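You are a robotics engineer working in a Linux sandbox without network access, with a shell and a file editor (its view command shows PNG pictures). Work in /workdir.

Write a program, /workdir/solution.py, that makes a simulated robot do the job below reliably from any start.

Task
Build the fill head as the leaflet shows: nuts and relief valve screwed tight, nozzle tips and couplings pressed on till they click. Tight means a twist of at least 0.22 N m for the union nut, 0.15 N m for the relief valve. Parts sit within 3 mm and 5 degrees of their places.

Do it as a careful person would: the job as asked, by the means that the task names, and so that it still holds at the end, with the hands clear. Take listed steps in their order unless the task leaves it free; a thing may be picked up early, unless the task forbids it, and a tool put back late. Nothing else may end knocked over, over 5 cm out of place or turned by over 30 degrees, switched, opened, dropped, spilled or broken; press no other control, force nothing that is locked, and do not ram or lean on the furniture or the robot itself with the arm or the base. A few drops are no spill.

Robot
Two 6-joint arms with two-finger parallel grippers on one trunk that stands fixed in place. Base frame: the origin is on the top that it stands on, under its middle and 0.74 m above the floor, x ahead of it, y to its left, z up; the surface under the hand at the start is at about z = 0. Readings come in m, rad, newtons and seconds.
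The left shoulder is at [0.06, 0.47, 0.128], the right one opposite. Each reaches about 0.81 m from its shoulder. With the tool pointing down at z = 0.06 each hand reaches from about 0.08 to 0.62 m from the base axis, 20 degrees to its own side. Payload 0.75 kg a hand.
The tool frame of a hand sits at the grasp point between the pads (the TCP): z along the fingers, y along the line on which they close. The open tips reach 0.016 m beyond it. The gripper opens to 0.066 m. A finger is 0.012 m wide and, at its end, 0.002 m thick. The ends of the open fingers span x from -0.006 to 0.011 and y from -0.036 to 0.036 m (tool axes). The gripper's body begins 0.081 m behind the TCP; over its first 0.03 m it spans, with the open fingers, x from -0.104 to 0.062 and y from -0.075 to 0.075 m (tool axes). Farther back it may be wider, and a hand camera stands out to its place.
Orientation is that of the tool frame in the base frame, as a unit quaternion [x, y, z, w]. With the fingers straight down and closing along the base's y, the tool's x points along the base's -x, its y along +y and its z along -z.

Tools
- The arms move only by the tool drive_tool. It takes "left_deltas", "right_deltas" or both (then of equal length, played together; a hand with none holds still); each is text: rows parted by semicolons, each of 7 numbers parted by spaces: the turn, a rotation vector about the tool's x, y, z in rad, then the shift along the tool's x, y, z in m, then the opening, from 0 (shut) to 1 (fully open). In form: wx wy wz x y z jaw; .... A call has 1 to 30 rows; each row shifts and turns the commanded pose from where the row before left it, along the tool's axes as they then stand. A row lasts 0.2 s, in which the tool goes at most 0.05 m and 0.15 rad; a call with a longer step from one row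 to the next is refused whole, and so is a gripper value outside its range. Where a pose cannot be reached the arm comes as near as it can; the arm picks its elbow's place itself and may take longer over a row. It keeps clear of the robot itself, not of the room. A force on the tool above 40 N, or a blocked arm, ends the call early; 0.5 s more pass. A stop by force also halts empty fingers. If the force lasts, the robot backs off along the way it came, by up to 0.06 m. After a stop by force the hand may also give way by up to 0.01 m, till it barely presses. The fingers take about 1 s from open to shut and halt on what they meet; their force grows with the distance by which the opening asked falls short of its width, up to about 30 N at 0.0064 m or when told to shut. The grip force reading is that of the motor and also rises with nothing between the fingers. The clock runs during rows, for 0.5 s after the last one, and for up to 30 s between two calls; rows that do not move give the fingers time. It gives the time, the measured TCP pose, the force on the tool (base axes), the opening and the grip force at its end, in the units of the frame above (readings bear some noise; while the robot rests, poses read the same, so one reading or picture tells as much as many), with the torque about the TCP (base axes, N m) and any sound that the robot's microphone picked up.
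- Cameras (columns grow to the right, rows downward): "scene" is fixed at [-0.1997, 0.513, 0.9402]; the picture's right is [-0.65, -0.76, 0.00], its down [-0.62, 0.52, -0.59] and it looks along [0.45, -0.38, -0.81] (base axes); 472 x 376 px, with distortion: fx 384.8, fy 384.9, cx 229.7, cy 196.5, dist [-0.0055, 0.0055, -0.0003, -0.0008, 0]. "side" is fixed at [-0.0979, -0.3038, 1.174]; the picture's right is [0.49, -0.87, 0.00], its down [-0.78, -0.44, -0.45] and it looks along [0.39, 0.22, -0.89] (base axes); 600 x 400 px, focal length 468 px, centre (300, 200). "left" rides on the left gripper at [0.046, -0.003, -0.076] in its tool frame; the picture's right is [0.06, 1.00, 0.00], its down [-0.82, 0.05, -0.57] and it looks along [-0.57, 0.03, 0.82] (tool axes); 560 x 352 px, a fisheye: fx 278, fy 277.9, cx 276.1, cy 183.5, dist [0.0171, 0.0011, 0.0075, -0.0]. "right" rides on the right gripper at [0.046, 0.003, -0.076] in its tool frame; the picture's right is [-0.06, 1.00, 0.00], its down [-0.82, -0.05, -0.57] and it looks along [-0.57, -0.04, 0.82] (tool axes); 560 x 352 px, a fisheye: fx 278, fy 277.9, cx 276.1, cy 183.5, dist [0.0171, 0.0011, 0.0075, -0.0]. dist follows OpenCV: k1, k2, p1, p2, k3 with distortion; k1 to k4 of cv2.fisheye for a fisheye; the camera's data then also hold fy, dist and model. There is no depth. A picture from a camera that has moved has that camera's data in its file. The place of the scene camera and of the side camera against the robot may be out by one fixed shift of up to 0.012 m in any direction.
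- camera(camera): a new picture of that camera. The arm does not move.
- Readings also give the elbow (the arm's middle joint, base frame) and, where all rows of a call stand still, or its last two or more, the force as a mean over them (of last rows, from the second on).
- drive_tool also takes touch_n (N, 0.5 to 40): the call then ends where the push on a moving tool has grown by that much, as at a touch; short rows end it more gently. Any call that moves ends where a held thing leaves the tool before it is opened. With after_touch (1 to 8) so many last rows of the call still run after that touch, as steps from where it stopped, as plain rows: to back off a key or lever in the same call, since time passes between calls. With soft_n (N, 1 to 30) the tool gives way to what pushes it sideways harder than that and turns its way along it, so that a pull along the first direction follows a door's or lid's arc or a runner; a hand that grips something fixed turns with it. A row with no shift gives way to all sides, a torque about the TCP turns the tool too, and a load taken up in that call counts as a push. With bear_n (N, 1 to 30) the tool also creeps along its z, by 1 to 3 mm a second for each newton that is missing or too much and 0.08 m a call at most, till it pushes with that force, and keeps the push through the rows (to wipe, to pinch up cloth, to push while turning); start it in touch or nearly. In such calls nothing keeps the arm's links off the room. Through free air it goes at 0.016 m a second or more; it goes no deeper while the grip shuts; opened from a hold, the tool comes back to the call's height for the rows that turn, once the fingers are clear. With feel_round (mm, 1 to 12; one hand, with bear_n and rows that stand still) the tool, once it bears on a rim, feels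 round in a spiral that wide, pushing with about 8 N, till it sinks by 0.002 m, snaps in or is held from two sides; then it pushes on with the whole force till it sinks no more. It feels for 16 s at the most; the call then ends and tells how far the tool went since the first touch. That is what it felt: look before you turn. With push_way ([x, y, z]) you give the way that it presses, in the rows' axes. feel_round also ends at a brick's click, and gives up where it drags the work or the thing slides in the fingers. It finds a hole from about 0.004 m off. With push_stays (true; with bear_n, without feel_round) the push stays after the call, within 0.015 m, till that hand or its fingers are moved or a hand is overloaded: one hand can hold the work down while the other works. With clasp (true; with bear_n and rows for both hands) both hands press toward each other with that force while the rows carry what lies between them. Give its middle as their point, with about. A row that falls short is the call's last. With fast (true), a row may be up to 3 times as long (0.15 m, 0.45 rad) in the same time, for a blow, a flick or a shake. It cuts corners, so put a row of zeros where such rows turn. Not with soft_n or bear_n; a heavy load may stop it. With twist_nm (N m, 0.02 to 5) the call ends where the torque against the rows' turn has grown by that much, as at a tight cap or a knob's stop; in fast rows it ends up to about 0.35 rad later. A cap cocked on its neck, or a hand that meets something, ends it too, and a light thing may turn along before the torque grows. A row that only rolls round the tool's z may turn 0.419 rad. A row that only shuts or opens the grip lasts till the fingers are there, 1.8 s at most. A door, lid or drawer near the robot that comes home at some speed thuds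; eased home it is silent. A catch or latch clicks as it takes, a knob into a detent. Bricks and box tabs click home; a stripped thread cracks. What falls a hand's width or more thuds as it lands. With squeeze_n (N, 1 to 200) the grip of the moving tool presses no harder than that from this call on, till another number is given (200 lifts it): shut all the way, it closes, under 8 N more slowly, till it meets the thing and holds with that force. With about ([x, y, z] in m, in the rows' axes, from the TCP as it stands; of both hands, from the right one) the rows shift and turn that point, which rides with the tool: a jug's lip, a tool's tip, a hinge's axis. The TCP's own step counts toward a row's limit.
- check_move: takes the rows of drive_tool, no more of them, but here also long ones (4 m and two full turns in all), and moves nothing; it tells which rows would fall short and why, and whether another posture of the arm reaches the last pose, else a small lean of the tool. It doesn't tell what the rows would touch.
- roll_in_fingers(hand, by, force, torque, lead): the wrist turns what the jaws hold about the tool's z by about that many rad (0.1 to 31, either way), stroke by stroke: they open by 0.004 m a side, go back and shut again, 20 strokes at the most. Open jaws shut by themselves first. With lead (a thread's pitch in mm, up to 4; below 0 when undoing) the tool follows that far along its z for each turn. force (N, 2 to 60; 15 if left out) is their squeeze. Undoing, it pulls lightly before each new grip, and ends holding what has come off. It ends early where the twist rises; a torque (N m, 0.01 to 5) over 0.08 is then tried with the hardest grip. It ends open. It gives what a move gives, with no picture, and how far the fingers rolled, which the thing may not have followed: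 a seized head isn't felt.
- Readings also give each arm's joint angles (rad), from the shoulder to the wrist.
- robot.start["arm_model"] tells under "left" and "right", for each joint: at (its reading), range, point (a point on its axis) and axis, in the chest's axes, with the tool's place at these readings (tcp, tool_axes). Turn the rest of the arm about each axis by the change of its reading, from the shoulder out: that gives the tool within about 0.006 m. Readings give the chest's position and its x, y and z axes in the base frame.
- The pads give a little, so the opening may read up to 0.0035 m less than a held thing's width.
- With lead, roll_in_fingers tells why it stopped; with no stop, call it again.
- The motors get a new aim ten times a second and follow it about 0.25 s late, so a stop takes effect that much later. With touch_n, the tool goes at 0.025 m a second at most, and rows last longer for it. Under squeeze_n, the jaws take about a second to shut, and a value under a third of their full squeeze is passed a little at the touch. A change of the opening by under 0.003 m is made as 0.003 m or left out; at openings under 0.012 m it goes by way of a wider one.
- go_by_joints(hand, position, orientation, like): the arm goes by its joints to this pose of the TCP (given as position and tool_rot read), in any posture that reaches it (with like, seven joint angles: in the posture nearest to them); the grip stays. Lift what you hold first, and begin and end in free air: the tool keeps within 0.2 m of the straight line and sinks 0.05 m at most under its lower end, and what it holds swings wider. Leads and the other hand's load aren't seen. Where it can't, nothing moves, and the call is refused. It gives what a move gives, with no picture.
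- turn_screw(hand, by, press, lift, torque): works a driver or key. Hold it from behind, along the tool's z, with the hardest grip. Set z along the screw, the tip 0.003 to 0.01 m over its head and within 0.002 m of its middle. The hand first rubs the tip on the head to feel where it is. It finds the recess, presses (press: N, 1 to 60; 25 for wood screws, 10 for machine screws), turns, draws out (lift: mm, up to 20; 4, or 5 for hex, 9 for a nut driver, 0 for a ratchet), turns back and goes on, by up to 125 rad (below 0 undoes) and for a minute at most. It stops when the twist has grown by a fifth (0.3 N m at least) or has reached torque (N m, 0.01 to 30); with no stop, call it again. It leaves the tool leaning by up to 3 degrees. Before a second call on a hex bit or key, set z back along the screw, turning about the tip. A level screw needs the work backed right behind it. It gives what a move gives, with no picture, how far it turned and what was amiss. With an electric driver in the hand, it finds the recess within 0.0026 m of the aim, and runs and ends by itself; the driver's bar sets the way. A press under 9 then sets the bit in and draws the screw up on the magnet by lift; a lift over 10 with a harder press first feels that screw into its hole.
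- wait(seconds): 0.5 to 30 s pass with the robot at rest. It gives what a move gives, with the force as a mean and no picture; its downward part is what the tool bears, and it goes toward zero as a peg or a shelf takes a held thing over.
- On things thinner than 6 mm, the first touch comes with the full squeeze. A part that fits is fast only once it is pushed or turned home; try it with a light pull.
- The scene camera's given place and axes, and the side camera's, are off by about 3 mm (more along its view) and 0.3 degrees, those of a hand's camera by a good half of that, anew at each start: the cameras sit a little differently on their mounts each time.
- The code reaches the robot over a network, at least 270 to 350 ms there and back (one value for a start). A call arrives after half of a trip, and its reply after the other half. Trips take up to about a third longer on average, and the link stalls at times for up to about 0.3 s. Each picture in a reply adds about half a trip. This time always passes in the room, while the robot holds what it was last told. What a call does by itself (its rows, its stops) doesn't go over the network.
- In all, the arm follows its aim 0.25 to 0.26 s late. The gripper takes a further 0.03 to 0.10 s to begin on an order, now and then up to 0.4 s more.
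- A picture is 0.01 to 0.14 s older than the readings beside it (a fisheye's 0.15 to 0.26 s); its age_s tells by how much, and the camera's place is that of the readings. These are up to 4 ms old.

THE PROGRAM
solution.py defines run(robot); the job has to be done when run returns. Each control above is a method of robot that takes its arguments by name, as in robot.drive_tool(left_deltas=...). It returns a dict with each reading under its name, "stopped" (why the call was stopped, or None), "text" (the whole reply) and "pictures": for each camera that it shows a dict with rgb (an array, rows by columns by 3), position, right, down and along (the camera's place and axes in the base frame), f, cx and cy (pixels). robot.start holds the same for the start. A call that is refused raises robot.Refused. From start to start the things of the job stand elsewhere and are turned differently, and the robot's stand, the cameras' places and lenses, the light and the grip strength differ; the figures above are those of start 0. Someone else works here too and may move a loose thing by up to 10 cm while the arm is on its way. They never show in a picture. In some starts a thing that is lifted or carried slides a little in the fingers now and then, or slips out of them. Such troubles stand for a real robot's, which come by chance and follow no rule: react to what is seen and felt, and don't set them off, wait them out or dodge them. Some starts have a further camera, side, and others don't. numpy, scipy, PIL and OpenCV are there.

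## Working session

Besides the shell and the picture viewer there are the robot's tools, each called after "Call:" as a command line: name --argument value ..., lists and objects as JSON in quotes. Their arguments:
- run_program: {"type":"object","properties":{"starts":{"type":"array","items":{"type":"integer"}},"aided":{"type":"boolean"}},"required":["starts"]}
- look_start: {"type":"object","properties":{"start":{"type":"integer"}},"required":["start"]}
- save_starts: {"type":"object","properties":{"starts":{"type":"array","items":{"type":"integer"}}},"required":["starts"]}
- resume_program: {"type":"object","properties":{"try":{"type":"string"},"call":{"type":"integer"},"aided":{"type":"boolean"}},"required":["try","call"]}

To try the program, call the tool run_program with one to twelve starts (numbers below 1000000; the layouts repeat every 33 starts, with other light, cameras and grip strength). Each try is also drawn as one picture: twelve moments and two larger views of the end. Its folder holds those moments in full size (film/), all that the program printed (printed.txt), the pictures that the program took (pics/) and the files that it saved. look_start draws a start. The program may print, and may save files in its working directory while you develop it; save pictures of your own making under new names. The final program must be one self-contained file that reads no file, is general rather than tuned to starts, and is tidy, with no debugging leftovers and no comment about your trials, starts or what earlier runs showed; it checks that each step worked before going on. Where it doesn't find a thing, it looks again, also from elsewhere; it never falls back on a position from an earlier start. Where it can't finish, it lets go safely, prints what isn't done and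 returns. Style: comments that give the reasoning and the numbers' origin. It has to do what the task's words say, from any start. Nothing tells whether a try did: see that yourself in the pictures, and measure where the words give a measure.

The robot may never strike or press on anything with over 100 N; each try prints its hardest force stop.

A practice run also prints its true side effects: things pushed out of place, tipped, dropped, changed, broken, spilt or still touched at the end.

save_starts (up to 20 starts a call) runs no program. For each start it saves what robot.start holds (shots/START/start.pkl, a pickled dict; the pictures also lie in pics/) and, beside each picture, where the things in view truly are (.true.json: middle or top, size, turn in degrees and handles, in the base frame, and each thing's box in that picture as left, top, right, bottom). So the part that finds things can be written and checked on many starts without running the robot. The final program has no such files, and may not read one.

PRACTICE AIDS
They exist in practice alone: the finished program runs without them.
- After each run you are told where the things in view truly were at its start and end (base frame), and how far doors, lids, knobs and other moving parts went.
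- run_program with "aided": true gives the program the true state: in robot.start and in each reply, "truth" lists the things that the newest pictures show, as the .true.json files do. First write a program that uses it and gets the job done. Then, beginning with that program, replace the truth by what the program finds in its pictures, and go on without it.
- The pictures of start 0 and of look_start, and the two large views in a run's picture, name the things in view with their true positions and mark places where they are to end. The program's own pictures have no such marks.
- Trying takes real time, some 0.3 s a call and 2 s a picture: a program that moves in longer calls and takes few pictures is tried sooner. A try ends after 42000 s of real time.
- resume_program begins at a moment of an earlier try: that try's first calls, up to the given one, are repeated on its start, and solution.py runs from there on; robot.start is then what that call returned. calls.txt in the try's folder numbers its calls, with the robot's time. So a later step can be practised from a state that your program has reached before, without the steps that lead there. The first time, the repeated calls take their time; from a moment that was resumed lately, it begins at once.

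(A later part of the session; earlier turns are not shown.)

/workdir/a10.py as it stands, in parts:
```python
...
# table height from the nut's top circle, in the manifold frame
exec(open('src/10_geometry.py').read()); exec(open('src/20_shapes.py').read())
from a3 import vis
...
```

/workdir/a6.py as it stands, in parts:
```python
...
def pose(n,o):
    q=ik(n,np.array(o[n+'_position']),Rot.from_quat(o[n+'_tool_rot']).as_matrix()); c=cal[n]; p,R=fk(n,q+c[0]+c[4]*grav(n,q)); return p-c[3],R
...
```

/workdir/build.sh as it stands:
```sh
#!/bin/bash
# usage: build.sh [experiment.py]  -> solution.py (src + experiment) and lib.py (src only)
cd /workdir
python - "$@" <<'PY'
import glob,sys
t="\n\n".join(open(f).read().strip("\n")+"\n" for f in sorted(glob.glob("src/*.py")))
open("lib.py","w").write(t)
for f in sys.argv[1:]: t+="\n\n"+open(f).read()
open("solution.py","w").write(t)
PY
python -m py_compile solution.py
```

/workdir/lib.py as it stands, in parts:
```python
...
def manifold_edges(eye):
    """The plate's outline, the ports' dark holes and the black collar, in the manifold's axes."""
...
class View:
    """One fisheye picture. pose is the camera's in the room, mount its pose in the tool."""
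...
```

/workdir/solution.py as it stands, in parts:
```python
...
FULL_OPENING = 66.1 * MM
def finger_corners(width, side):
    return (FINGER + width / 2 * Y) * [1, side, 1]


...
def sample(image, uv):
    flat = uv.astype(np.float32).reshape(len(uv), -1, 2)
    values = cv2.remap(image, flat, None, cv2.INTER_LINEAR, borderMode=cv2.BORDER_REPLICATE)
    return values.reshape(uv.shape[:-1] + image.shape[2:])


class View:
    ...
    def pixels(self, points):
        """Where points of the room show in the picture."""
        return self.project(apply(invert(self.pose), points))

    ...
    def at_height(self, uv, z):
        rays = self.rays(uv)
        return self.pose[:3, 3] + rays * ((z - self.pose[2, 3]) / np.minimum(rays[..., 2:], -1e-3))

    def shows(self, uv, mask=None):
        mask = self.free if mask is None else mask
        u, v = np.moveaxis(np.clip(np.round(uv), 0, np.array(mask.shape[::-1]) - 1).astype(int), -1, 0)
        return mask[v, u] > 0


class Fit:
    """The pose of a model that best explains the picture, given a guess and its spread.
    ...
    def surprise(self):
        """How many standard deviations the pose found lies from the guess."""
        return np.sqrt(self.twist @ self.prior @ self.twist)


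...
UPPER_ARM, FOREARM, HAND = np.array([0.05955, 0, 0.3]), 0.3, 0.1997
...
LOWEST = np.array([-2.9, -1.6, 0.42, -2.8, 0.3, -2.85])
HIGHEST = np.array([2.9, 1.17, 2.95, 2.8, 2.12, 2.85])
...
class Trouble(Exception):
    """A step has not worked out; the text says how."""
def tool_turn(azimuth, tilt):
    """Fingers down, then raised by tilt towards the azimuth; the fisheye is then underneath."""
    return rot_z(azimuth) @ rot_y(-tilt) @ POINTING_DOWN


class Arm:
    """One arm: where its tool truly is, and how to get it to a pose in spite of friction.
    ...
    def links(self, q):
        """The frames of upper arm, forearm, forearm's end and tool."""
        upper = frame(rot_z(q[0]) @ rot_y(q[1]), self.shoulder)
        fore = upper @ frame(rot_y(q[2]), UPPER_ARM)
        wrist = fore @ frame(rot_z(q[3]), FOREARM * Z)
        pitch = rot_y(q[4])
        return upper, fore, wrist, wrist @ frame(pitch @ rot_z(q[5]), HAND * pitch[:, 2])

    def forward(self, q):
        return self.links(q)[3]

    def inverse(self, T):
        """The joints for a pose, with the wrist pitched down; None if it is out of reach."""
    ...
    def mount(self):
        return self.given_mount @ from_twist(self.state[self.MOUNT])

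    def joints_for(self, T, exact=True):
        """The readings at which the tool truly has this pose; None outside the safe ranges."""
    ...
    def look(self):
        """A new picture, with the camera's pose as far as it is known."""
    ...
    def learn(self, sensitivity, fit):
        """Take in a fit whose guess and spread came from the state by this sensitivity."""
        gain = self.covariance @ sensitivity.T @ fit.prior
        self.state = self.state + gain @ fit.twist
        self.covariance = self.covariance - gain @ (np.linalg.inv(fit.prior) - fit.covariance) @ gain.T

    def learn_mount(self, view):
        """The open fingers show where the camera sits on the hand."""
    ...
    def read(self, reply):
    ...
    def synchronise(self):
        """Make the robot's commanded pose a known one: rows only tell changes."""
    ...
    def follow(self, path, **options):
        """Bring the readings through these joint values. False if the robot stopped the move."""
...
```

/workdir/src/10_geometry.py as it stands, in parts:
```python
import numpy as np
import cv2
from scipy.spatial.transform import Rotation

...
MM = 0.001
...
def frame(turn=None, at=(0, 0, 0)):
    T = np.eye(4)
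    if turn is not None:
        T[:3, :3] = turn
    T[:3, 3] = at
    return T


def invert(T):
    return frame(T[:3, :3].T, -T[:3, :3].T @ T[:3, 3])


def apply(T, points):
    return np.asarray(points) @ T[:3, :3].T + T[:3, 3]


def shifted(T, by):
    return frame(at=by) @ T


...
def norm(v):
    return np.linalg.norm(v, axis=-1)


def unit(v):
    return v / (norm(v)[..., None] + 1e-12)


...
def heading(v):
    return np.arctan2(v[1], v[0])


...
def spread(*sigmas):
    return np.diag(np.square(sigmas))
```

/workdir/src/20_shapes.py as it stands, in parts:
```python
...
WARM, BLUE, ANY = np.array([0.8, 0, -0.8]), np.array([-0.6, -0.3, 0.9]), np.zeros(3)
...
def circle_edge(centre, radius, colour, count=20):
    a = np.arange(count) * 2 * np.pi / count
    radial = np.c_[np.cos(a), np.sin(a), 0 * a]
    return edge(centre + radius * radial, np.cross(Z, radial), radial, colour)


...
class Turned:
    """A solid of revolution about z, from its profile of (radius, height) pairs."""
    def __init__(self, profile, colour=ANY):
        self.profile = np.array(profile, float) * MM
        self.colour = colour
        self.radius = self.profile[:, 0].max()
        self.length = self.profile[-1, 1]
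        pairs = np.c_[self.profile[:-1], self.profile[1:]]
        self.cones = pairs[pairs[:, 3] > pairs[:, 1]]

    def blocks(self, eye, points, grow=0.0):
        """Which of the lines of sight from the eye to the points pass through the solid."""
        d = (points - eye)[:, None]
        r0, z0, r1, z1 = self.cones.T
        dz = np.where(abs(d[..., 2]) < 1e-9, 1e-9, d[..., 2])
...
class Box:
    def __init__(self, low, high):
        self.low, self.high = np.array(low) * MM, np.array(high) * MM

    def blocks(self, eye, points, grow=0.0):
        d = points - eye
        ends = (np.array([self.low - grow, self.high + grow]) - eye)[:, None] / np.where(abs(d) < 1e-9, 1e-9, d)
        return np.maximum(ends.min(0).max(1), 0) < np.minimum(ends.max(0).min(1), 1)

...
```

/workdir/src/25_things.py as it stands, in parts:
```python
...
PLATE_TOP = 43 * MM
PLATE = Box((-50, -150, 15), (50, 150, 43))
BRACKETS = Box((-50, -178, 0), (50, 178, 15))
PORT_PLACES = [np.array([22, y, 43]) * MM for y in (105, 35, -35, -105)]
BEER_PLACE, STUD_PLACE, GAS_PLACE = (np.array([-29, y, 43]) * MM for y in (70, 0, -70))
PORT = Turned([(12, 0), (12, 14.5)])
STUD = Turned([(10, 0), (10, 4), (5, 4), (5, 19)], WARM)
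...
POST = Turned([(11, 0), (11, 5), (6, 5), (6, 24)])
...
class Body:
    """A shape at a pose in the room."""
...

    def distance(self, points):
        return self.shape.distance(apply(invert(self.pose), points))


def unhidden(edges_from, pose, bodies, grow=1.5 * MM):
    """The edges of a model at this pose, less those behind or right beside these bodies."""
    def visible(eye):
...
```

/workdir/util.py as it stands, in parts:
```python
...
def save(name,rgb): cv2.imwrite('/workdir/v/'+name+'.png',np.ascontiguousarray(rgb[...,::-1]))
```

View /workdir/v/m.png

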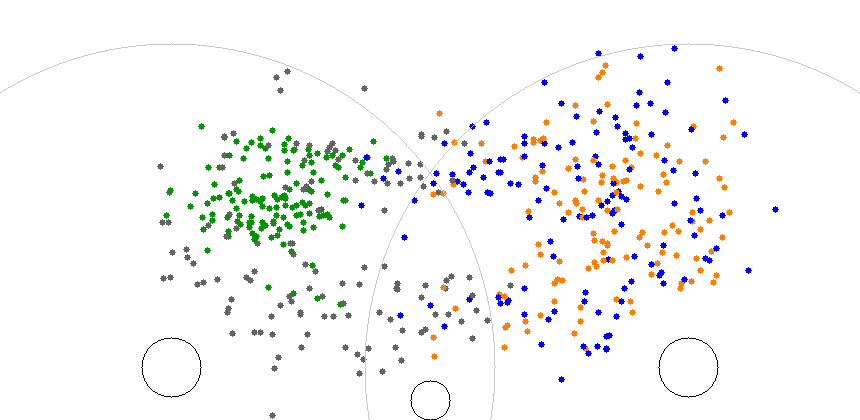

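```bash
cd /workdir && df -h . | tail -1 && python - <<'EOF'
import re
p='src/10_geometry.py'; t=open(p).read()
t=t.replace("import numpy as np\nimport cv2\nfrom scipy.spatial.transform import Rotation","from functools import lru_cache\nfrom itertools import product\n\nimport cv2\nimport numpy as np\nfrom scipy.spatial import ConvexHull\nfrom scipy.spatial.transform import Rotation")
open(p,'w').write(t)
p='src/20_shapes.py'; t=open(p).read()
t=t.replace("""        self.cones = pairs[pairs[:, 3] > pairs[:, 1]]
""","""        self.cones = pairs[pairs[:, 3] > pairs[:, 1]]
        rings = [a + s * (b - a) for a, b in zip(self.profile, self.profile[1:])
                 for s in np.linspace(0, 1, 2 + int(norm(b - a) / (8 * MM)))]
        self.skin = np.vstack([circle_edge(z * Z, r, ANY, 8 + int(r / (2 * MM)))[:, :3]
                               for r, z in np.unique(np.round(rings, 5), axis=0)])
""")
t=t.replace("""        self.low, self.high = np.array(low) * MM, np.array(high) * MM
""","""        self.low, self.high = np.array(low) * MM, np.array(high) * MM
        self.corners = np.array(list(product(*zip(self.low, self.high))))
        grid = np.array(list(product(*(np.linspace(a, b, 2 + int((b - a) / (12 * MM)))
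                                       for a, b in zip(self.low, self.high)))))
        self.skin = grid[self.distance(grid) > -0.1 * MM]
""")
t+='''

class Hull:
    """The convex body round some corners."""

    def __init__(self, corners):
        hull = ConvexHull(corners)
        self.corners = corners[hull.vertices]
        self.planes = np.unique(np.round(hull.equations, 5), axis=0)
        self.low, self.high = corners.min(0), corners.max(0)

    def gap(self, points, far):
        """The least distance of the points from the body, if that is less than far."""
        points = points[((points > self.low - far) & (points < self.high + far)).all(1)]
        if not len(points):
            return far
        beyond_box = np.maximum(self.low - points, points - self.high).max(1)
        return min(far, np.maximum((points @ self.planes[:, :3].T + self.planes[:, 3]).max(1), beyond_box).min())
'''
open(p,'w').write(t)
p='src/25_things.py'; t=open(p).read()
t=t.replace("""    def distance(self, points):
        return self.shape.distance(apply(invert(self.pose), points))
""","""    def distance(self, points):
        return self.shape.distance(apply(invert(self.pose), points))

    def skin(self):
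        return apply(self.pose, self.shape.skin)
""")
open(p,'w').write(t)
EOF
cat > src/45_space.py <<'EOF'
# --------------------------------------------------------------------------
# Free space.
# --------------------------------------------------------------------------

# Behind the fingers, in tool axes: their rail, the fisheye on its bracket, a second
# camera's housing, and motor with wrist. Last the forearm, in its own axes.
HAND_BODY = [Hull(Box(*ends).corners) for ends in (
    ((-20, -77, -104), (30, 77, -79)), ((-40, -50, -125), (30, 50, -85)), ((30, -12, -110), (62, 12, -72)),
    ((-124, -24, -140), (-30, 24, -92)), ((-36, -42, -230), (42, 42, -100)))]
FOREARM_BODY = Hull(Box((-32, -40, -300), (32, 40, 30)).corners)
POLE = Turned([(48, 0), (48, 60), (35, 60), (35, 600)])
ARM_BASE = Turned([(105, 0), (105, 30), (75, 30), (75, 190)])


@lru_cache(None)
def hand_hulls(width_mm):
    return [Hull(finger_corners(width_mm * MM, side)) for side in (1, -1)] + HAND_BODY


class Space:
    """Tells how near an arm comes to a set of bodies and to the table."""

    FAR = 30 * MM

    def __init__(self, bodies):
        self.points = np.vstack([body.skin() for body in bodies])

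    def hand_gap(self, tool, width, load=None):
        """load is a hull that rides with the tool. The fingertips may come close to the table."""
        hulls = hand_hulls(round(width / MM)) + ([load] if load else [])
        points = apply(invert(tool), self.points[norm(self.points - apply(tool, -0.08 * Z)) < 0.2])
        heights = [(hull.corners @ tool[2, :3]).min() + tool[2, 3] for hull in hulls]
        return min(min(heights[:2]) + 5 * MM, *heights[2:], *(hull.gap(points, self.FAR) for hull in hulls))

    def gap(self, arm, q, width, load=None):
        _, _, wrist, tool = (shifted(T, arm.state[arm.BASE]) for T in arm.links(q + arm.state[arm.OFFSETS]))
        points = self.points[norm(self.points - apply(wrist, -0.13 * Z)) < 0.2]
        return min(self.hand_gap(tool, width, load), FOREARM_BODY.gap(apply(invert(wrist), points), self.FAR))

    def passes(self, arm, path, width, load, margin):
        """Whether the joint path keeps the margin; near its ends, only as much as they have."""
        first, last = (self.gap(arm, q, width, load) - 2 * MM for q in (path[0], path[-1]))
        for a, b in zip(path, path[1:]):
            count = 1 + int(sweep(b - a) / 0.03)
            for q in np.linspace(a, b, count, endpoint=False)[::-1]:
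                needed = min(margin, first + 0.1 * sweep(q - path[0]), last + 0.1 * sweep(q - path[-1]))
                if self.gap(arm, q, width, load) < needed:
                    return False
        return True

    def route(self, arm, goal, width, load=None, margin=20 * MM):
        """Joint values that lead to the goal: straight if that is free, else over the top."""
        start = arm.q
        for up, back in [(0, 0), (0.05, 0), (0.1, 0), (0.1, 0.08), (0.18, 0.03), (0.26, 0.05), (0.26, 0.18)]:
            path = [start, raised(arm, start, up, back), raised(arm, goal, up, back), goal] if up else [start, goal]
            if self.passes(arm, path, width, load, margin):
                return path[1:]
        raise Trouble("no free way for the " + arm.side + " arm")


def sweep(change):
    """About how far any point of the hand goes for this change of the joints."""
    return norm(change * [0.55, 0.55, 0.4, 0.17, 0.22, 0.13])


def raised(arm, q, up, back):
    """The posture with the wrist higher and drawn back, and the tool turned as little as may be."""
    T = arm.forward(q)
    wrist = T[:3, 3] - HAND * T[:3, 2] - arm.shoulder
    height = min(wrist[2] + up, max(wrist[2], 0.46))
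    out = np.clip(norm(wrist[:2]) - back, min(norm(wrist[:2]), 0.25), np.sqrt(0.59 ** 2 - height ** 2))
    lifted = arm.inverse(shifted(T, np.r_[unit(wrist[:2]) * out, height] - wrist))
    return q if lifted is None else np.clip(lifted, LOWEST, HIGHEST)
EOF
cat > src/50_cell.py <<'EOF'
# --------------------------------------------------------------------------
# The work cell: what stands where, and looking at it.
# --------------------------------------------------------------------------

# The line of sight (tool axes) through the middle of the picture's part above the fingers.
SIGHT = unit(np.array([-0.3, 0, 0.95]))


def table_colour(view):
    """The colour of the bare table, which fills most of the middle of the work area."""
    uv = np.argwhere(view.free[::6, ::6])[:, ::-1] * 6
    x, y, _ = view.at_height(uv, 0).T
    uv = uv[(x > 0.05) & (x < 0.5) & (abs(y) < 0.6)] if ((x > 0.05) & (x < 0.5) & (abs(y) < 0.6)).any() else uv
    colours = view.rgb[uv[:, 1], uv[:, 0]]
    green = (colours[:, 1] - colours[:, 0]) / (colours.sum(1) + 30)
    return np.median(colours[green >= np.median(green)], 0)


class Cell:
    def __init__(self, robot):
        self.robot = robot
        self.arms = [Arm(robot, "left"), Arm(robot, "right")]
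        self.manifold = None
        self.fixed = [Body(POLE, frame())] + [Body(ARM_BASE, frame(at=arm.shoulder * [1, 1, 0])) for arm in self.arms]
        self.parts = []

    def bodies(self, without=()):
        return [b for b in self.fixed + self.parts if b.pose is not None and b not in without]

    def travel(self, arm, goal):
        load = arm.held and Hull(apply(arm.grip, arm.held.shape.skin))
        path = Space(self.bodies([arm.held])).route(arm, goal, max(arm.width, arm.jaw * FULL_OPENING), load)
        if not arm.follow(path):
            raise Trouble("stopped on the way: " + arm.reply["stopped"])

    def viewpoint(self, arm, target, azimuth, tilt, distance):
        """The joints at which the hand camera has the target in the free part of its picture."""
        turn = tool_turn(azimuth, tilt)
        return arm.joints_for(frame(turn, target - turn @ (distance * SIGHT + arm.given_mount[:3, 3])), False)

    # ---- the manifold, and the arms' errors

    def find_manifold(self, view):
        """Its place in a plan of the picture: a bright rectangle of its size with table beside it."""
        cell = 4 * MM
        x, y = np.meshgrid(np.arange(0.05, 0.55, cell), np.arange(-0.45, 0.45, cell), indexing="ij")
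        uv = view.pixels(np.stack([x, y, 0 * x + PLATE_TOP], -1))
        red = sample(view.rgb, uv)[..., 0] / (table_colour(view)[0] + 5)
        bright = (np.clip(red - 1.5, -0.5, 0.5) * view.shows(uv)).astype(np.float32)
        size = np.round((PLATE.high - PLATE.low)[1::-1] / cell).astype(int)
        inner, outer = (cv2.boxFilter(bright, -1, tuple(size + k), normalize=False) for k in (0, 12))
        score = (2 * inner - outer) / (0.5 * size.prod())
        best = np.unravel_index(score.argmax(), score.shape)
        return frame(at=(x[best], y[best], 0)) if score[best] > 0.7 else None

    def sight_manifold(self, arm, view=None):
        """Take a picture and correct the arm's model by where the manifold shows in it."""
        view = view or arm.look()
        sensitivity = arm.sensitivity(self.manifold)
        covariance = sensitivity @ arm.covariance @ sensitivity.T + spread(*[3e-4] * 3, *[0.1 * MM] * 3)
        in_front = [b for b in self.bodies(self.plate) if norm(b.pose[:2, 3] - self.manifold[:2, 3]) < 0.3]
        fit = Fit(view, invert(view.pose) @ self.manifold, covariance, unhidden(manifold_edges, self.manifold, in_front))
        view.fixed = fit.matched >= 25 and fit.share > 0.6 and fit.surprise() < 5
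        if view.fixed:
            arm.learn(sensitivity, fit)
            view.pose, view.mount = arm.tool() @ arm.mount(), arm.mount()
        view.fit = fit
        return view

    def place_manifold(self, pose):
        self.manifold = pose
        self.plate = [Body(PLATE, pose), Body(BRACKETS, pose)] + [Body(PORT, shifted(pose, p)) for p in PORT_PLACES]
        self.fixed += self.plate + [Body(shape, shifted(pose, place)) for shape, place in
                                    ((POST, BEER_PLACE), (STUD, STUD_PLACE), (POST, GAS_PLACE))]

    def calibrate(self, arm):
        """Look at the manifold from high up in postures that differ as much as they can."""
        rng = np.random.default_rng(0)
        postures = []
        while len(postures) < 60:
            target = (0.3 * X if self.manifold is None else self.manifold[:3, 3]) + [0, rng.uniform(-0.05, 0.15) * arm.sign, PLATE_TOP]
            q = self.viewpoint(arm, target, rng.uniform(-np.pi, np.pi), rng.uniform(-0.7, 0.7), rng.uniform(0.2, 0.34))
            if q is not None and abs(q[5]) < 2.2 and abs(q[3]) < 1.3:
                tool = arm.forward(q)
                if tool[2, 3] > 0.17 and 0.16 < tool[0, 3] < 0.38 and apply(tool, [-0.12, 0, -0.1])[0] < 0.47:
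                    postures.append(q)
        postures.sort(key=lambda q: -(arm.forward(q) @ arm.given_mount)[2, 3] + 0.3 * arm.forward(q)[2, 2])
        done, mounted = [], False
        for _ in range(14):
            self.travel(arm, postures[0])
            view = arm.look()
            mounted = mounted or arm.learn_mount(view)
            if self.manifold is None and (pose := self.find_manifold(view)) is not None:
                self.place_manifold(pose)
            q = postures.pop(0)
            if self.manifold is not None and self.sight_manifold(arm, view).fixed:
                done.append(q)
            if len(done) == 7:
                return
            if done:
                postures.sort(key=lambda p: -norm((p - np.array(done)) * [2, 1, 1, 1, 1, 0.4]).min())
        raise Trouble("the " + arm.side + " hand's camera doesn't make out the manifold")

    def park(self, arm):
        self.travel(arm, arm.joints_for(frame(tool_turn(0.5 * arm.sign, 0), (0.3, 0.6 * arm.sign, 0.27))))

    def survey_postures(self, arm):
        """High over the arm's half of the table, with the camera turned all ways."""
        stations = [(0.24, 0.20), (0.38, 0.16), (0.42, 0.36), (0.41, 0.56), (0.28, 0.62), (0.28, 0.40)]
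        for k, (x, y) in enumerate(stations):
            at = np.array([x, y * arm.sign, 0.23])
            for roll in (-2.1, 0, 2.1)[::(-1) ** k]:
                for tilt in (-0.15, 0, 0.15):
                    q = arm.joints_for(frame(tool_turn(heading(at - arm.shoulder) + roll, tilt), at))
                    if q is not None:
                        yield q
                        break
EOF
cat > x_dev.py <<'EOF'
import pickle, time
np.set_printoptions(linewidth=200, suppress=True, precision=2)
LOG = []
def keep(view, arm, tag):
    LOG.append(dict(tag=tag, side=arm.side, png=cv2.imencode('.png', view.rgb.astype(np.uint8))[1], pose=view.pose, mount=view.mount,
                    width=arm.width, focal=view.focal, centre=view.centre, bend=view.bend, q=arm.q))
EOF
cat > x_survey.py <<'EOF'
def run(robot):
    cell = Cell(robot)
    sm = cell.sight_manifold
    def logged(arm, view=None):
        p = arm.tool()[:3, 3]; view = sm(arm, view); f = view.fit
        out.append('%d/%.2f/%.1f/%.1f' % (f.matched, f.share, f.surprise(), norm(arm.tool()[:3, 3] - p) * 1e3)); keep(view, arm, 'cal'); return view
    cell.sight_manifold = logged
    try:
        for arm in cell.arms: arm.synchronise()
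        for arm in cell.arms:
            out = []; cell.calibrate(arm); print(arm.side, ' '.join(out))
            for q in cell.survey_postures(arm):
                cell.travel(arm, q); keep(arm.look(), arm, 'survey')
            cell.park(arm)
        print(cell.manifold[:3, 3], arm.reply['t'])
    finally:
        pickle.dump(dict(log=LOG, manifold=cell.manifold, states=[a.state for a in cell.arms]), open('log.pkl', 'wb'))
EOF
./build.sh x_dev.py x_survey.py && cat > fake.py <<'EOF'
# kinematic stand-in for the robot: catches crashes before a real try
import numpy as np, util, sys, time
import solution as S
class Fake:
    Refused=RuntimeError
    def __init__(s,n): s.start=util.load(n); s.rows=0
f=Fake(0); c=S.Cell(f)
for a in c.arms:
    t=time.time(); P=list(c.survey_postures(a)); print(len(P))
    for q in P:
        r=S.Space(c.bodies()).route(a,q,0.066); a.q=q; print(len(r),end=' ')
    print(time.time()-t)
EOF
python fake.py
```

```text
/dev/vda        252G  1.8G   80G   3% /
18
1 1 1 1 1 1 1 1 1 1 1 1 1 1 1 1 1 1 0.08250927925109863
18
1 1 1 1 1 1 1 1 1 1 1 1 1 1 1 1 1 1 0.08031558990478516
```

Call:
run_program --starts '[0,1,2,3]'

```text
start 0: the program crashed; ended at 138 s after 62 calls; force stops 0; side effects: none; picture: runs/008_start0/film.png
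truly, at the start (base frame, m): fill tube middle [0.319, 0.345, 0.066], turned -92.0 degrees; can bell middle [0.364, -0.358, 0.015], turned 137.0 degrees; fill tube middle [0.318, 0.3, 0.066], turned -92.0 degrees; can bell middle [0.578, -0.431, 0.015], turned -54.0 degrees; fill tube middle [0.316, 0.256, 0.066], turned -92.0 degrees; can bell middle [0.346, -0.628, 0.015], turned -25.0 degrees; fill tube middle [0.314, 0.211, 0.066], turned -92.0 degrees; can bell middle [0.146, -0.215, 0.015], turned 42.0 degrees; union nut middle [0.078, 0.276, 0.009], turned -59.0 degrees; nozzle tip middle [0.31, -0.492, 0.009], turned -25.0 degrees; union nut middle [0.428, 0.018, 0.009], turned -163.0 degrees; nozzle tip middle [0.421, -0.251, 0.009], turned -155.0 degrees; union nut middle [0.587, 0.28, 0.009], turned 36.0 degrees; nozzle tip middle [0.25, -0.299, 0.009], turned -113.0 degrees; union nut middle [0.459, 0.182, 0.009], turned -136.0 degrees; nozzle tip middle [0.476, -0.373, 0.009], turned -123.0 degrees
truly, at the end (base frame, m): fill tube middle [0.319, 0.345, 0.066], turned -92.0 degrees; can bell middle [0.364, -0.358, 0.015], turned 137.0 degrees; fill tube middle [0.318, 0.3, 0.066], turned -92.0 degrees; can bell middle [0.578, -0.431, 0.015], turned -54.0 degrees; fill tube middle [0.316, 0.256, 0.066], turned -92.0 degrees; can bell middle [0.346, -0.628, 0.015], turned -25.0 degrees; fill tube middle [0.314, 0.21, 0.066], turned -93.0 degrees; can bell middle [0.146, -0.215, 0.015], turned 42.0 degrees; union nut middle [0.078, 0.276, 0.009], turned -59.0 degrees; nozzle tip middle [0.31, -0.492, 0.009], turned -25.0 degrees; union nut middle [0.428, 0.018, 0.009], turned -163.0 degrees; nozzle tip middle [0.421, -0.251, 0.009], turned -155.0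 degrees; union nut middle [0.587, 0.28, 0.009], turned 36.0 degrees; nozzle tip middle [0.25, -0.299, 0.009], turned -113.0 degrees; union nut middle [0.459, 0.182, 0.009], turned -136.0 degrees; nozzle tip middle [0.476, -0.373, 0.009], turned -123.0 degrees
left 178/1.00/4.2/32.2 237/0.92/1.7/5.1 111/0.97/0.7/0.9 158/0.88/1.4/1.9 139/0.97/0.9/1.1 251/1.00/1.4/1.6 128/1.00/1.2/1.2
Traceback (most recent call last):
  File "solution.py", line 941, in run
    out = []; cell.calibrate(arm); print(arm.side, ' '.join(out))
              ~~~~~~~~~~~~~~^^^^^
  File "solution.py", line 893, in calibrate
    self.travel(arm, postures[0])
    ~~~~~~~~~~~^^^^^^^^^^^^^^^^^^
  File "solution.py", line 835, in travel
    path = Space(self.bodies([arm.held])).route(arm, goal, max(arm.width, arm.jaw * FULL_OPENING), load)
  File "solution.py", line 786, in route
    raise Trouble("no free way for the " + arm.side + " arm")
<run_path>.Trouble: no free way for the right arm

start 1: the program crashed; ended at 24 s after 11 calls; force stops 0; side effects: none; picture: runs/008_start1/film.png
truly, at the start (base frame, m): fill tube middle [0.394, 0.243, 0.066], turned -83.0 degrees; can bell middle [0.497, -0.078, 0.015], turned -26.0 degrees; fill tube middle [0.4, 0.198, 0.066], turned -83.0 degrees; can bell middle [0.624, -0.383, 0.015], turned 72.0 degrees; fill tube middle [0.405, 0.153, 0.066], turned -83.0 degrees; can bell middle [0.195, -0.282, 0.015], turned 90.0 degrees; fill tube middle [0.411, 0.109, 0.066], turned -83.0 degrees; can bell middle [0.418, -0.443, 0.015], turned -29.0 degrees; union nut middle [0.337, 0.364, 0.009], turned 98.0 degrees; nozzle tip middle [0.401, -0.279, 0.009], turned 45.0 degrees; union nut middle [0.224, -0.039, 0.009], turned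 -154.0 degrees; nozzle tip middle [0.202, -0.456, 0.009], turned -120.0 degrees; union nut middle [0.479, 0.016, 0.009], turned -5.0 degrees; nozzle tip middle [0.094, -0.283, 0.009], turned 106.0 degrees; union nut middle [0.285, 0.25, 0.009], turned -71.0 degrees; nozzle tip middle [0.595, -0.314, 0.009], turned -84.0 degrees
truly, at the end (base frame, m): fill tube middle [0.394, 0.243, 0.066], turned -83.0 degrees; can bell middle [0.497, -0.078, 0.015], turned -26.0 degrees; fill tube middle [0.4, 0.198, 0.066], turned -83.0 degrees; can bell middle [0.624, -0.383, 0.015], turned 72.0 degrees; fill tube middle [0.405, 0.153, 0.066], turned -83.0 degrees; can bell middle [0.195, -0.282, 0.015], turned 90.0 degrees; fill tube middle [0.411, 0.109, 0.066], turned -83.0 degrees; can bell middle [0.418, -0.443, 0.015], turned -29.0 degrees; union nut middle [0.337, 0.364, 0.009], turned 98.0 degrees; nozzle tip middle [0.401, -0.279, 0.009], turned 45.0 degrees; union nut middle [0.224, -0.039, 0.009], turned -154.0 degrees; nozzle tip middle [0.202, -0.456, 0.009], turned -120.0 degrees; union nut middle [0.479, 0.016, 0.009], turned -5.0 degrees; nozzle tip middle [0.094, -0.283, 0.009], turned 106.0 degrees; union nut middle [0.285, 0.25, 0.009], turned -71.0 degrees; nozzle tip middle [0.595, -0.314, 0.009], turned -84.0 degrees
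Traceback (most recent call last):
  File "solution.py", line 941, in run
    out = []; cell.calibrate(arm); print(arm.side, ' '.join(out))
              ~~~~~~~~~~~~~~^^^^^
  File "solution.py", line 893, in calibrate
    self.travel(arm, postures[0])
    ~~~~~~~~~~~^^^^^^^^^^^^^^^^^^
  File "solution.py", line 835, in travel
    path = Space(self.bodies([arm.held])).route(arm, goal, max(arm.width, arm.jaw * FULL_OPENING), load)
  File "solution.py", line 786, in route
    raise Trouble("no free way for the " + arm.side + " arm")
<run_path>.Trouble: no free way for the left arm

start 2: the program crashed; ended at 10 s after 7 calls; force stops 0; side effects: none; picture: runs/008_start2/film.png
truly, at the start (base frame, m): fill tube middle [0.297, 0.315, 0.066], turned -73.0 degrees; can bell middle [0.505, -0.102, 0.015], turned -71.0 degrees; fill tube middle [0.31, 0.273, 0.066], turned -73.0 degrees; can bell middle [0.254, -0.508, 0.015], turned -115.0 degrees; fill tube middle [0.323, 0.23, 0.066], turned -73.0 degrees; can bell middle [0.232, -0.421, 0.015], turned 64.0 degrees; fill tube middle [0.337, 0.187, 0.066], turned -73.0 degrees; can bell middle [0.544, -0.538, 0.015], turned 27.0 degrees; union nut middle [0.217, -0.03, 0.009], turned -2.0 degrees; nozzle tip middle [0.395, -0.311, 0.009], turned -60.0 degrees; union nut middle [0.377, -0.015, 0.009], turned 69.0 degrees; nozzle tip middle [0.398, -0.192, 0.009], turned -15.0 degrees; union nut middle [0.42, 0.08, 0.009], turned -43.0 degrees; nozzle tip middle [0.284, -0.322, 0.009], turned -157.0 degrees; union nut middle [0.562, 0.271, 0.009], turned -47.0 degrees; nozzle tip middle [0.324, -0.477, 0.009], turned -99.0 degrees
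truly, at the end (base frame, m): fill tube middle [0.297, 0.315, 0.066], turned -73.0 degrees; can bell middle [0.505, -0.102, 0.015], turned -71.0 degrees; fill tube middle [0.31, 0.273, 0.066], turned -73.0 degrees; can bell middle [0.254, -0.508, 0.015], turned -115.0 degrees; fill tube middle [0.323, 0.23, 0.066], turned -73.0 degrees; can bell middle [0.232, -0.421, 0.015], turned 64.0 degrees; fill tube middle [0.337, 0.187, 0.066], turned -73.0 degrees; can bell middle [0.544, -0.538, 0.015], turned 27.0 degrees; union nut middle [0.217, -0.03, 0.009], turned -2.0 degrees; nozzle tip middle [0.395, -0.311, 0.009], turned -60.0 degrees; union nut middle [0.377, -0.015, 0.009], turned 69.0 degrees; nozzle tip middle [0.398, -0.192, 0.009], turned -15.0 degrees; union nut middle [0.42, 0.08, 0.009], turned -43.0 degrees; nozzle tip middle [0.284, -0.322, 0.009], turned -157.0 degrees; union nut middle [0.562, 0.271, 0.009], turned -47.0 degrees; nozzle tip middle [0.324, -0.477, 0.009], turned -99.0 degrees
Traceback (most recent call last):
  File "solution.py", line 941, in run
    out = []; cell.calibrate(arm); print(arm.side, ' '.join(out))
              ~~~~~~~~~~~~~~^^^^^
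  File "solution.py", line 893, in calibrate
    self.travel(arm, postures[0])
    ~~~~~~~~~~~^^^^^^^^^^^^^^^^^^
  File "solution.py", line 837, in travel
    raise Trouble("stopped on the way: " + arm.reply["stopped"])
<run_path>.Trouble: stopped on the way: stopped in row 13 (left hand): the arm was blocked (hand on the other arm); the commanded pose is now the measured one

start 3: the program crashed; ended at 127 s after 61 calls; force stops 0; side effects: none; picture: runs/008_start3/film.png
truly, at the start (base frame, m): fill tube middle [0.271, 0.404, 0.066], turned -55.0 degrees; can bell middle [0.334, -0.272, 0.015], turned 2.0 degrees; fill tube middle [0.297, 0.367, 0.066], turned -55.0 degrees; can bell middle [0.46, -0.369, 0.015], turned -5.0 degrees; fill tube middle [0.322, 0.329, 0.066], turned -55.0 degrees; can bell middle [0.41, -0.04, 0.015], turned 29.0 degrees; fill tube middle [0.348, 0.292, 0.066], turned -55.0 degrees; can bell middle [0.578, -0.209, 0.015], turned 25.0 degrees; union nut middle [0.129, 0.009, 0.009], turned 180.0 degrees; nozzle tip middle [0.131, -0.138, 0.009], turned -81.0 degrees; union nut middle [0.435, 0.228, 0.009], turned -121.0 degrees; nozzle tip middle [0.192, -0.126, 0.009], turned 73.0 degrees; union nut middle [0.403, 0.037, 0.009], turned -120.0 degrees; nozzle tip middle [0.538, -0.322, 0.009], turned 169.0 degrees; union nut middle [0.444, 0.373, 0.009], turned 77.0 degrees; nozzle tip middle [0.463, -0.431, 0.009], turned 34.0 degrees
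truly, at the end (base frame, m): fill tube middle [0.271, 0.404, 0.066], turned -55.0 degrees; can bell middle [0.334, -0.272, 0.015], turned 2.0 degrees; fill tube middle [0.297, 0.367, 0.066], turned -55.0 degrees; can bell middle [0.46, -0.369, 0.015], turned -5.0 degrees; fill tube middle [0.322, 0.329, 0.066], turned -55.0 degrees; can bell middle [0.41, -0.04, 0.015], turned 29.0 degrees; fill tube middle [0.348, 0.292, 0.066], turned -55.0 degrees; can bell middle [0.578, -0.209, 0.015], turned 25.0 degrees; union nut middle [0.129, 0.009, 0.009], turned 180.0 degrees; nozzle tip middle [0.131, -0.138, 0.009], turned -81.0 degrees; union nut middle [0.435, 0.228, 0.009], turned -121.0 degrees; nozzle tip middle [0.192, -0.126, 0.009], turned 73.0 degrees; union nut middle [0.403, 0.037, 0.009], turned -120.0 degrees; nozzle tip middle [0.538, -0.322, 0.009], turned 169.0 degrees; union nut middle [0.444, 0.373, 0.009], turned 77.0 degrees; nozzle tip middle [0.463, -0.431, 0.009], turned 34.0 degrees
left 155/0.99/4.1/20.4 176/0.97/2.7/10.5 253/1.00/1.6/4.0 161/1.00/1.3/1.7 223/0.91/0.9/1.0 140/0.95/1.5/1.0 156/0.99/1.1/1.0
Traceback (most recent call last):
  File "solution.py", line 941, in run
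    out = []; cell.calibrate(arm); print(arm.side, ' '.join(out))
              ~~~~~~~~~~~~~~^^^^^
  File "solution.py", line 893, in calibrate
    self.travel(arm, postures[0])
    ~~~~~~~~~~~^^^^^^^^^^^^^^^^^^
  File "solution.py", line 835, in travel
    path = Space(self.bodies([arm.held])).route(arm, goal, max(arm.width, arm.jaw * FULL_OPENING), load)
  File "solution.py", line 786, in route
    raise Trouble("no free way for the " + arm.side + " arm")
<run_path>.Trouble: no free way for the right arm
```

```bash
cd /workdir && cat > dv.py <<'EOF'
from lib import *
import pickle,util,time,sys
np.set_printoptions(linewidth=200,suppress=True,precision=2)
def mkview(e):
    rgb=cv2.imdecode(e['png'],1)
    v=View(dict(rgb=rgb,f=e['focal'][0],fy=e['focal'][1],cx=e['centre'][0],cy=e['centre'][1],dist=e['bend'][:-1][::-1]),e['pose'],e['mount'],e['width'])
    v.e=e; return v
def dots(im,uv,c,r=0,k=1):
    for p in uv:
        p=(int(round((p[0]+.5)*k-.5)),int(round((p[1]+.5)*k-.5))); cv2.circle(im,p,r,c,-1)
    return im
EOF
python -c "
from dv import *
ims=[]
for s in (0,3):
  D=pickle.load(open(f'runs/008_start{s}/log.pkl','rb')); M=D['manifold']; print(M[:3,3]*1e3,D['states'][0]*1e3)
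  for e in D['log'][:3]:
    v=mkview(e); im=v.rgb.astype(np.uint8); E=manifold_edges(apply(invert(M),v.pose[:3,3])); ims.append(dots(im,v.pixels(apply(M,E[:,:3])),(255,0,0),1))
util.save('m',util.grid(ims,3))
"
```

```text
[318. -46.   0.] [ 18.82  -6.92   2.53 -40.16 -20.14  47.21  -0.05   0.1    1.62  -1.21   1.95   2.16  33.25  -0.54  -2.3   -0.84  -1.53  -1.75   1.94   0.94  -0.     0.     0.    -0.    -0.    -0.  ]
[298.  50.   0.] [-18.34  -1.91   1.48  45.31 -81.11 -40.78   0.47   0.81   3.53  -0.24   2.4  -26.59  28.24   1.14  -2.26   2.46   1.18  -1.64   0.96   2.08  -0.     0.     0.    -0.    -0.    -0.  ]
```

View /workdir/v/m.png

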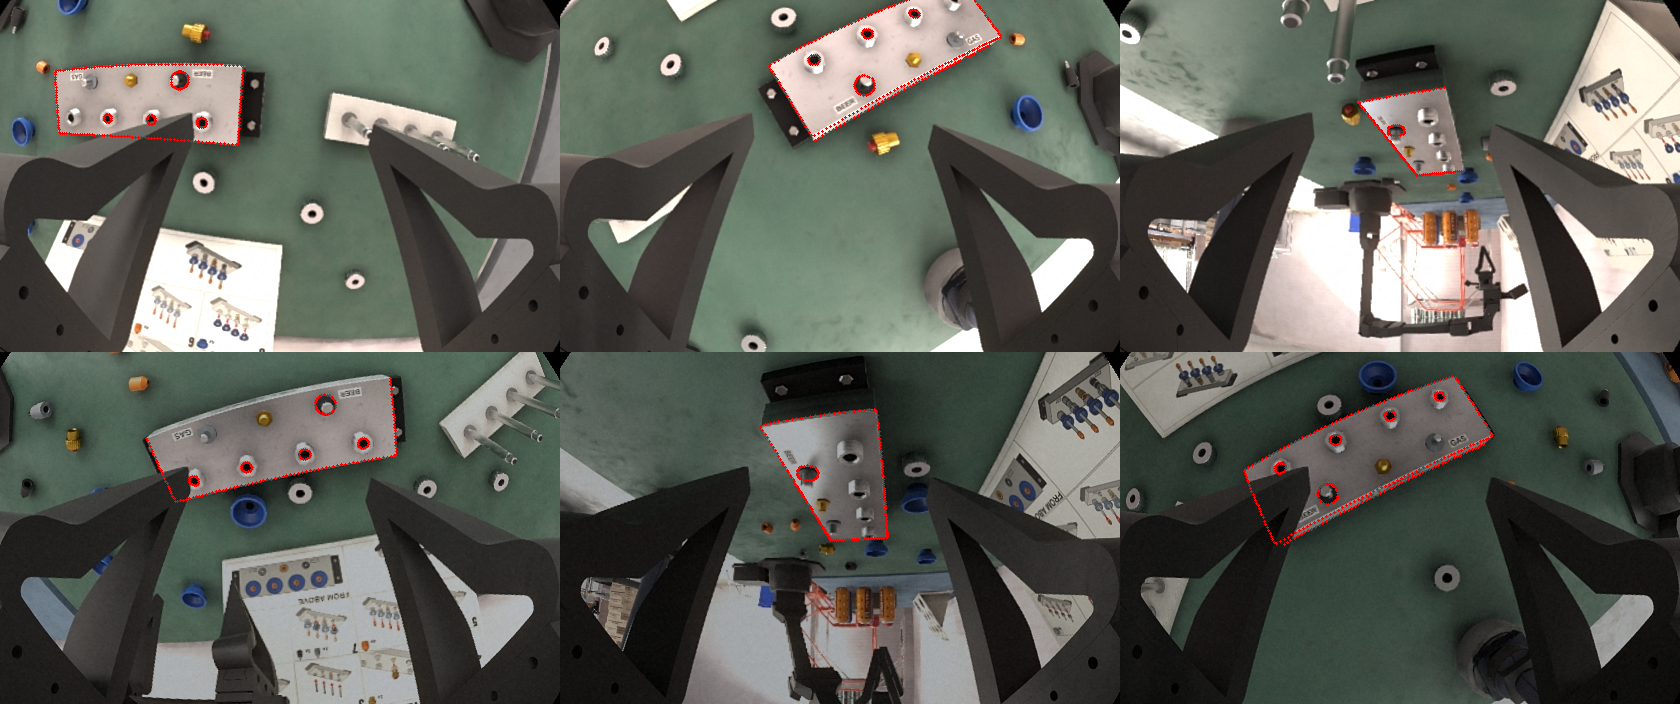

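```bash
cd /workdir && python - <<'EOF'
p='src/45_space.py'; t=open(p).read()
t=t.replace('''ARM_BASE = Turned([(105, 0), (105, 30), (75, 30), (75, 190)])
''','''ARM_BASE = Turned([(105, 0), (105, 30), (75, 30), (75, 190)])
# The other arm, roughly: upper arm, forearm and hand, each in its own axes.
LIMBS = Box((-40, -50, 0), (90, 50, 340)), Box((-40, -50, 0), (40, 50, 300)), Box((-125, -80, -230), (65, 80, 20))
''')
t=t.replace('''    def __init__(self, bodies):
        self.points = np.vstack([body.skin() for body in bodies])
''','''    def __init__(self, bodies, floor=0.0):
        self.points, self.floor = np.vstack([body.skin() for body in bodies]), floor
''')
t=t.replace("heights = [(hull.corners @ tool[2, :3]).min() + tool[2, 3] for hull in hulls]","heights = [(hull.corners @ tool[2, :3]).min() + tool[2, 3] - self.floor for hull in hulls]")
a=t.index("    def route("); b=t.index("def sweep")
t=t[:a]+'''    def route(self, arm, goal, width, load=None, margin=20 * MM):
        """Joint values that lead to the goal: straight if that is free, else over the top."""
        start, rng = arm.q, np.random.default_rng(0)
        if self.passes(arm, [start, goal], width, load, margin):
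            return [goal]
        lifts = [(0.05, 0), (0.1, 0), (0.1, 0.08), (0.18, 0.03), (0.26, 0.05), (0.26, 0.18)]
        for attempt in range(120):
            up, back = lifts[attempt % len(lifts)]
            vias = [raised(arm, start, up, back), raised(arm, goal, up, back)]
            if attempt >= len(lifts):
                detour = np.mean(vias, 0) + rng.normal(0, 1, 6) * [0.3, 0.25, 0.25, 0.3, 0.3, 0.6]
                vias = [vias[0]] * rng.integers(2) + [np.clip(detour, LOWEST, HIGHEST)] + [vias[1]] * rng.integers(2)
            if self.passes(arm, [start, *vias, goal], width, load, margin * (1 - attempt / 200)):
                return [*vias, goal]
        raise Trouble("no free way for the " + arm.side + " arm")


'''+t[b:]
open(p,'w').write(t)
p='src/50_cell.py'; t=open(p).read()
t=t.replace('''        self.parts = []
''','''        self.plate, self.parts = [], []
        # Until the table has been surveyed, tubes may stand anywhere and the leaflet anywhere behind.
        self.floor = 0.135
        self.leaflet = Body(Box((0, -550, 0), (10, 550, 270)), frame(at=0.5 * X))
''')
t=t.replace('''        return [b for b in self.fixed + self.parts if b.pose is not None and b not in without]
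''','''        return [b for b in self.fixed + self.plate + self.parts + [self.leaflet]
                if b.pose is not None and b not in without]

    def other(self, arm):
        return self.arms[arm is self.arms[0]]

    def space(self, arm, without=()):
        upper, fore, _, tool = self.other(arm).links(self.other(arm).q)
        limbs = [Body(shape, pose) for shape, pose in zip(LIMBS, (upper, fore, tool))]
        return Space(self.bodies([arm.held, *without]) + limbs, self.floor)
''')
t=t.replace("path = Space(self.bodies([arm.held])).route(","path = self.space(arm).route(")
t=t.replace("in_front = [b for b in self.bodies(self.plate) if","in_front = [b for b in self.bodies(self.plate[:6] + [self.leaflet]) if")
a=t.index("        self.plate = [Body(PLATE"); b=t.index("    def park")
t=t[:a]+'''        pieces = [(PLATE, 0 * Z), (BRACKETS, 0 * Z), *((PORT, place) for place in PORT_PLACES),
                  (POST, BEER_PLACE), (STUD, STUD_PLACE), (POST, GAS_PLACE)]
        self.plate = [Body(shape, shifted(pose, place)) for shape, place in pieces]

    def calibrate(self, arm):
        """Look at the manifold from high up in postures that differ as much as they can."""
        rng, space, first = np.random.default_rng(0), self.space(arm), self.manifold is None
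        if first:
            # The manifold is put where the first picture has it; the base's place takes up the error.
            arm.covariance[arm.BASE, arm.BASE] += spread(0.03, 0.03, 0)
        postures = []
        while len(postures) < 60:
            target = (0.3 * X if first else self.manifold[:3, 3]) + [0, rng.uniform(-0.05, 0.15) * arm.sign, PLATE_TOP]
            q = self.viewpoint(arm, target, rng.uniform(-np.pi, np.pi), rng.uniform(-0.7, 0.7), rng.uniform(0.2, 0.34))
            if q is not None and abs(q[5]) < 2.2 and abs(q[3]) < 1.3 and space.gap(arm, q, FULL_OPENING) >= space.FAR:
                postures.append(q)
        postures.sort(key=lambda q: -(arm.forward(q) @ arm.given_mount)[2, 3] + 0.3 * arm.forward(q)[2, 2])
        done, mounted = [], False
        while len(done) < 7:
            if len(postures) < 44:
                raise Trouble("the " + arm.side + " hand's camera doesn't make out the manifold")
            q = postures.pop(0)
            self.travel(arm, q)
            view = arm.look()
            mounted = mounted or arm.learn_mount(view)
            if self.manifold is None and (pose := self.find_manifold(view)) is not None:
                self.place_manifold(pose)
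            if self.manifold is not None and self.sight_manifold(arm, view).fixed:
                done.append(q)
                postures.sort(key=lambda p: -norm((p - np.array(done)) * [2, 1, 1, 1, 1, 0.4]).min())
        if first:
            error = arm.state[arm.BASE] * [1, 1, 0]
            arm.state[arm.BASE] -= error
            self.place_manifold(shifted(self.manifold, -error))

'''+t[b:]
open(p,'w').write(t)
p='x_survey.py'; t=open(p).read()
t=t.replace("for arm in cell.arms: arm.synchronise()","for arm in cell.arms: arm.synchronise()\n        cell.park(cell.arms[1])")
open(p,'w').write(t)
EOF
./build.sh x_dev.py x_survey.py && cat > fake.py <<'EOF'
import numpy as np, util, sys, time
import solution as S
class Fake:
    Refused=RuntimeError
    def __init__(s,n): s.start=util.load(n); s.rows=0
f=Fake(0); c=S.Cell(f)
for a in c.arms:
    t=time.time(); P=list(c.survey_postures(a)); print(len(P))
    for q in P:
        r=c.space(a).route(a,q,0.066); a.q=q; print(len(r),round(c.space(a).gap(a,q,.066)*1e3),end=' | ')
    a.q=a.joints_for(S.frame(S.tool_turn(0.5 * a.sign, 0), (0.3, 0.6 * a.sign, 0.27))); print(a.q,time.time()-t)
EOF
python fake.py
```

```text
18
1 30 | 1 30 | 1 30 | 1 30 | 1 29 | 1 30 | 1 22 | 3 26 | 3 19 | 3 30 | 1 30 | 1 30 | 1 30 | 1 30 | 1 30 | 1 30 | 1 30 | 1 30 | [ 0.5  -0.28  1.73  0.    1.69 -0.  ] 0.2290513515472412
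18
1 30 | 1 30 | 1 30 | 1 30 | 1 29 | 1 30 | 3 19 | 3 26 | 3 22 | 3 30 | 1 30 | 1 30 | 1 30 | 1 30 | 1 30 | 1 30 | 1 30 | 1 30 | [-0.5  -0.28  1.72  0.    1.69  0.  ] 0.23164010047912598
```

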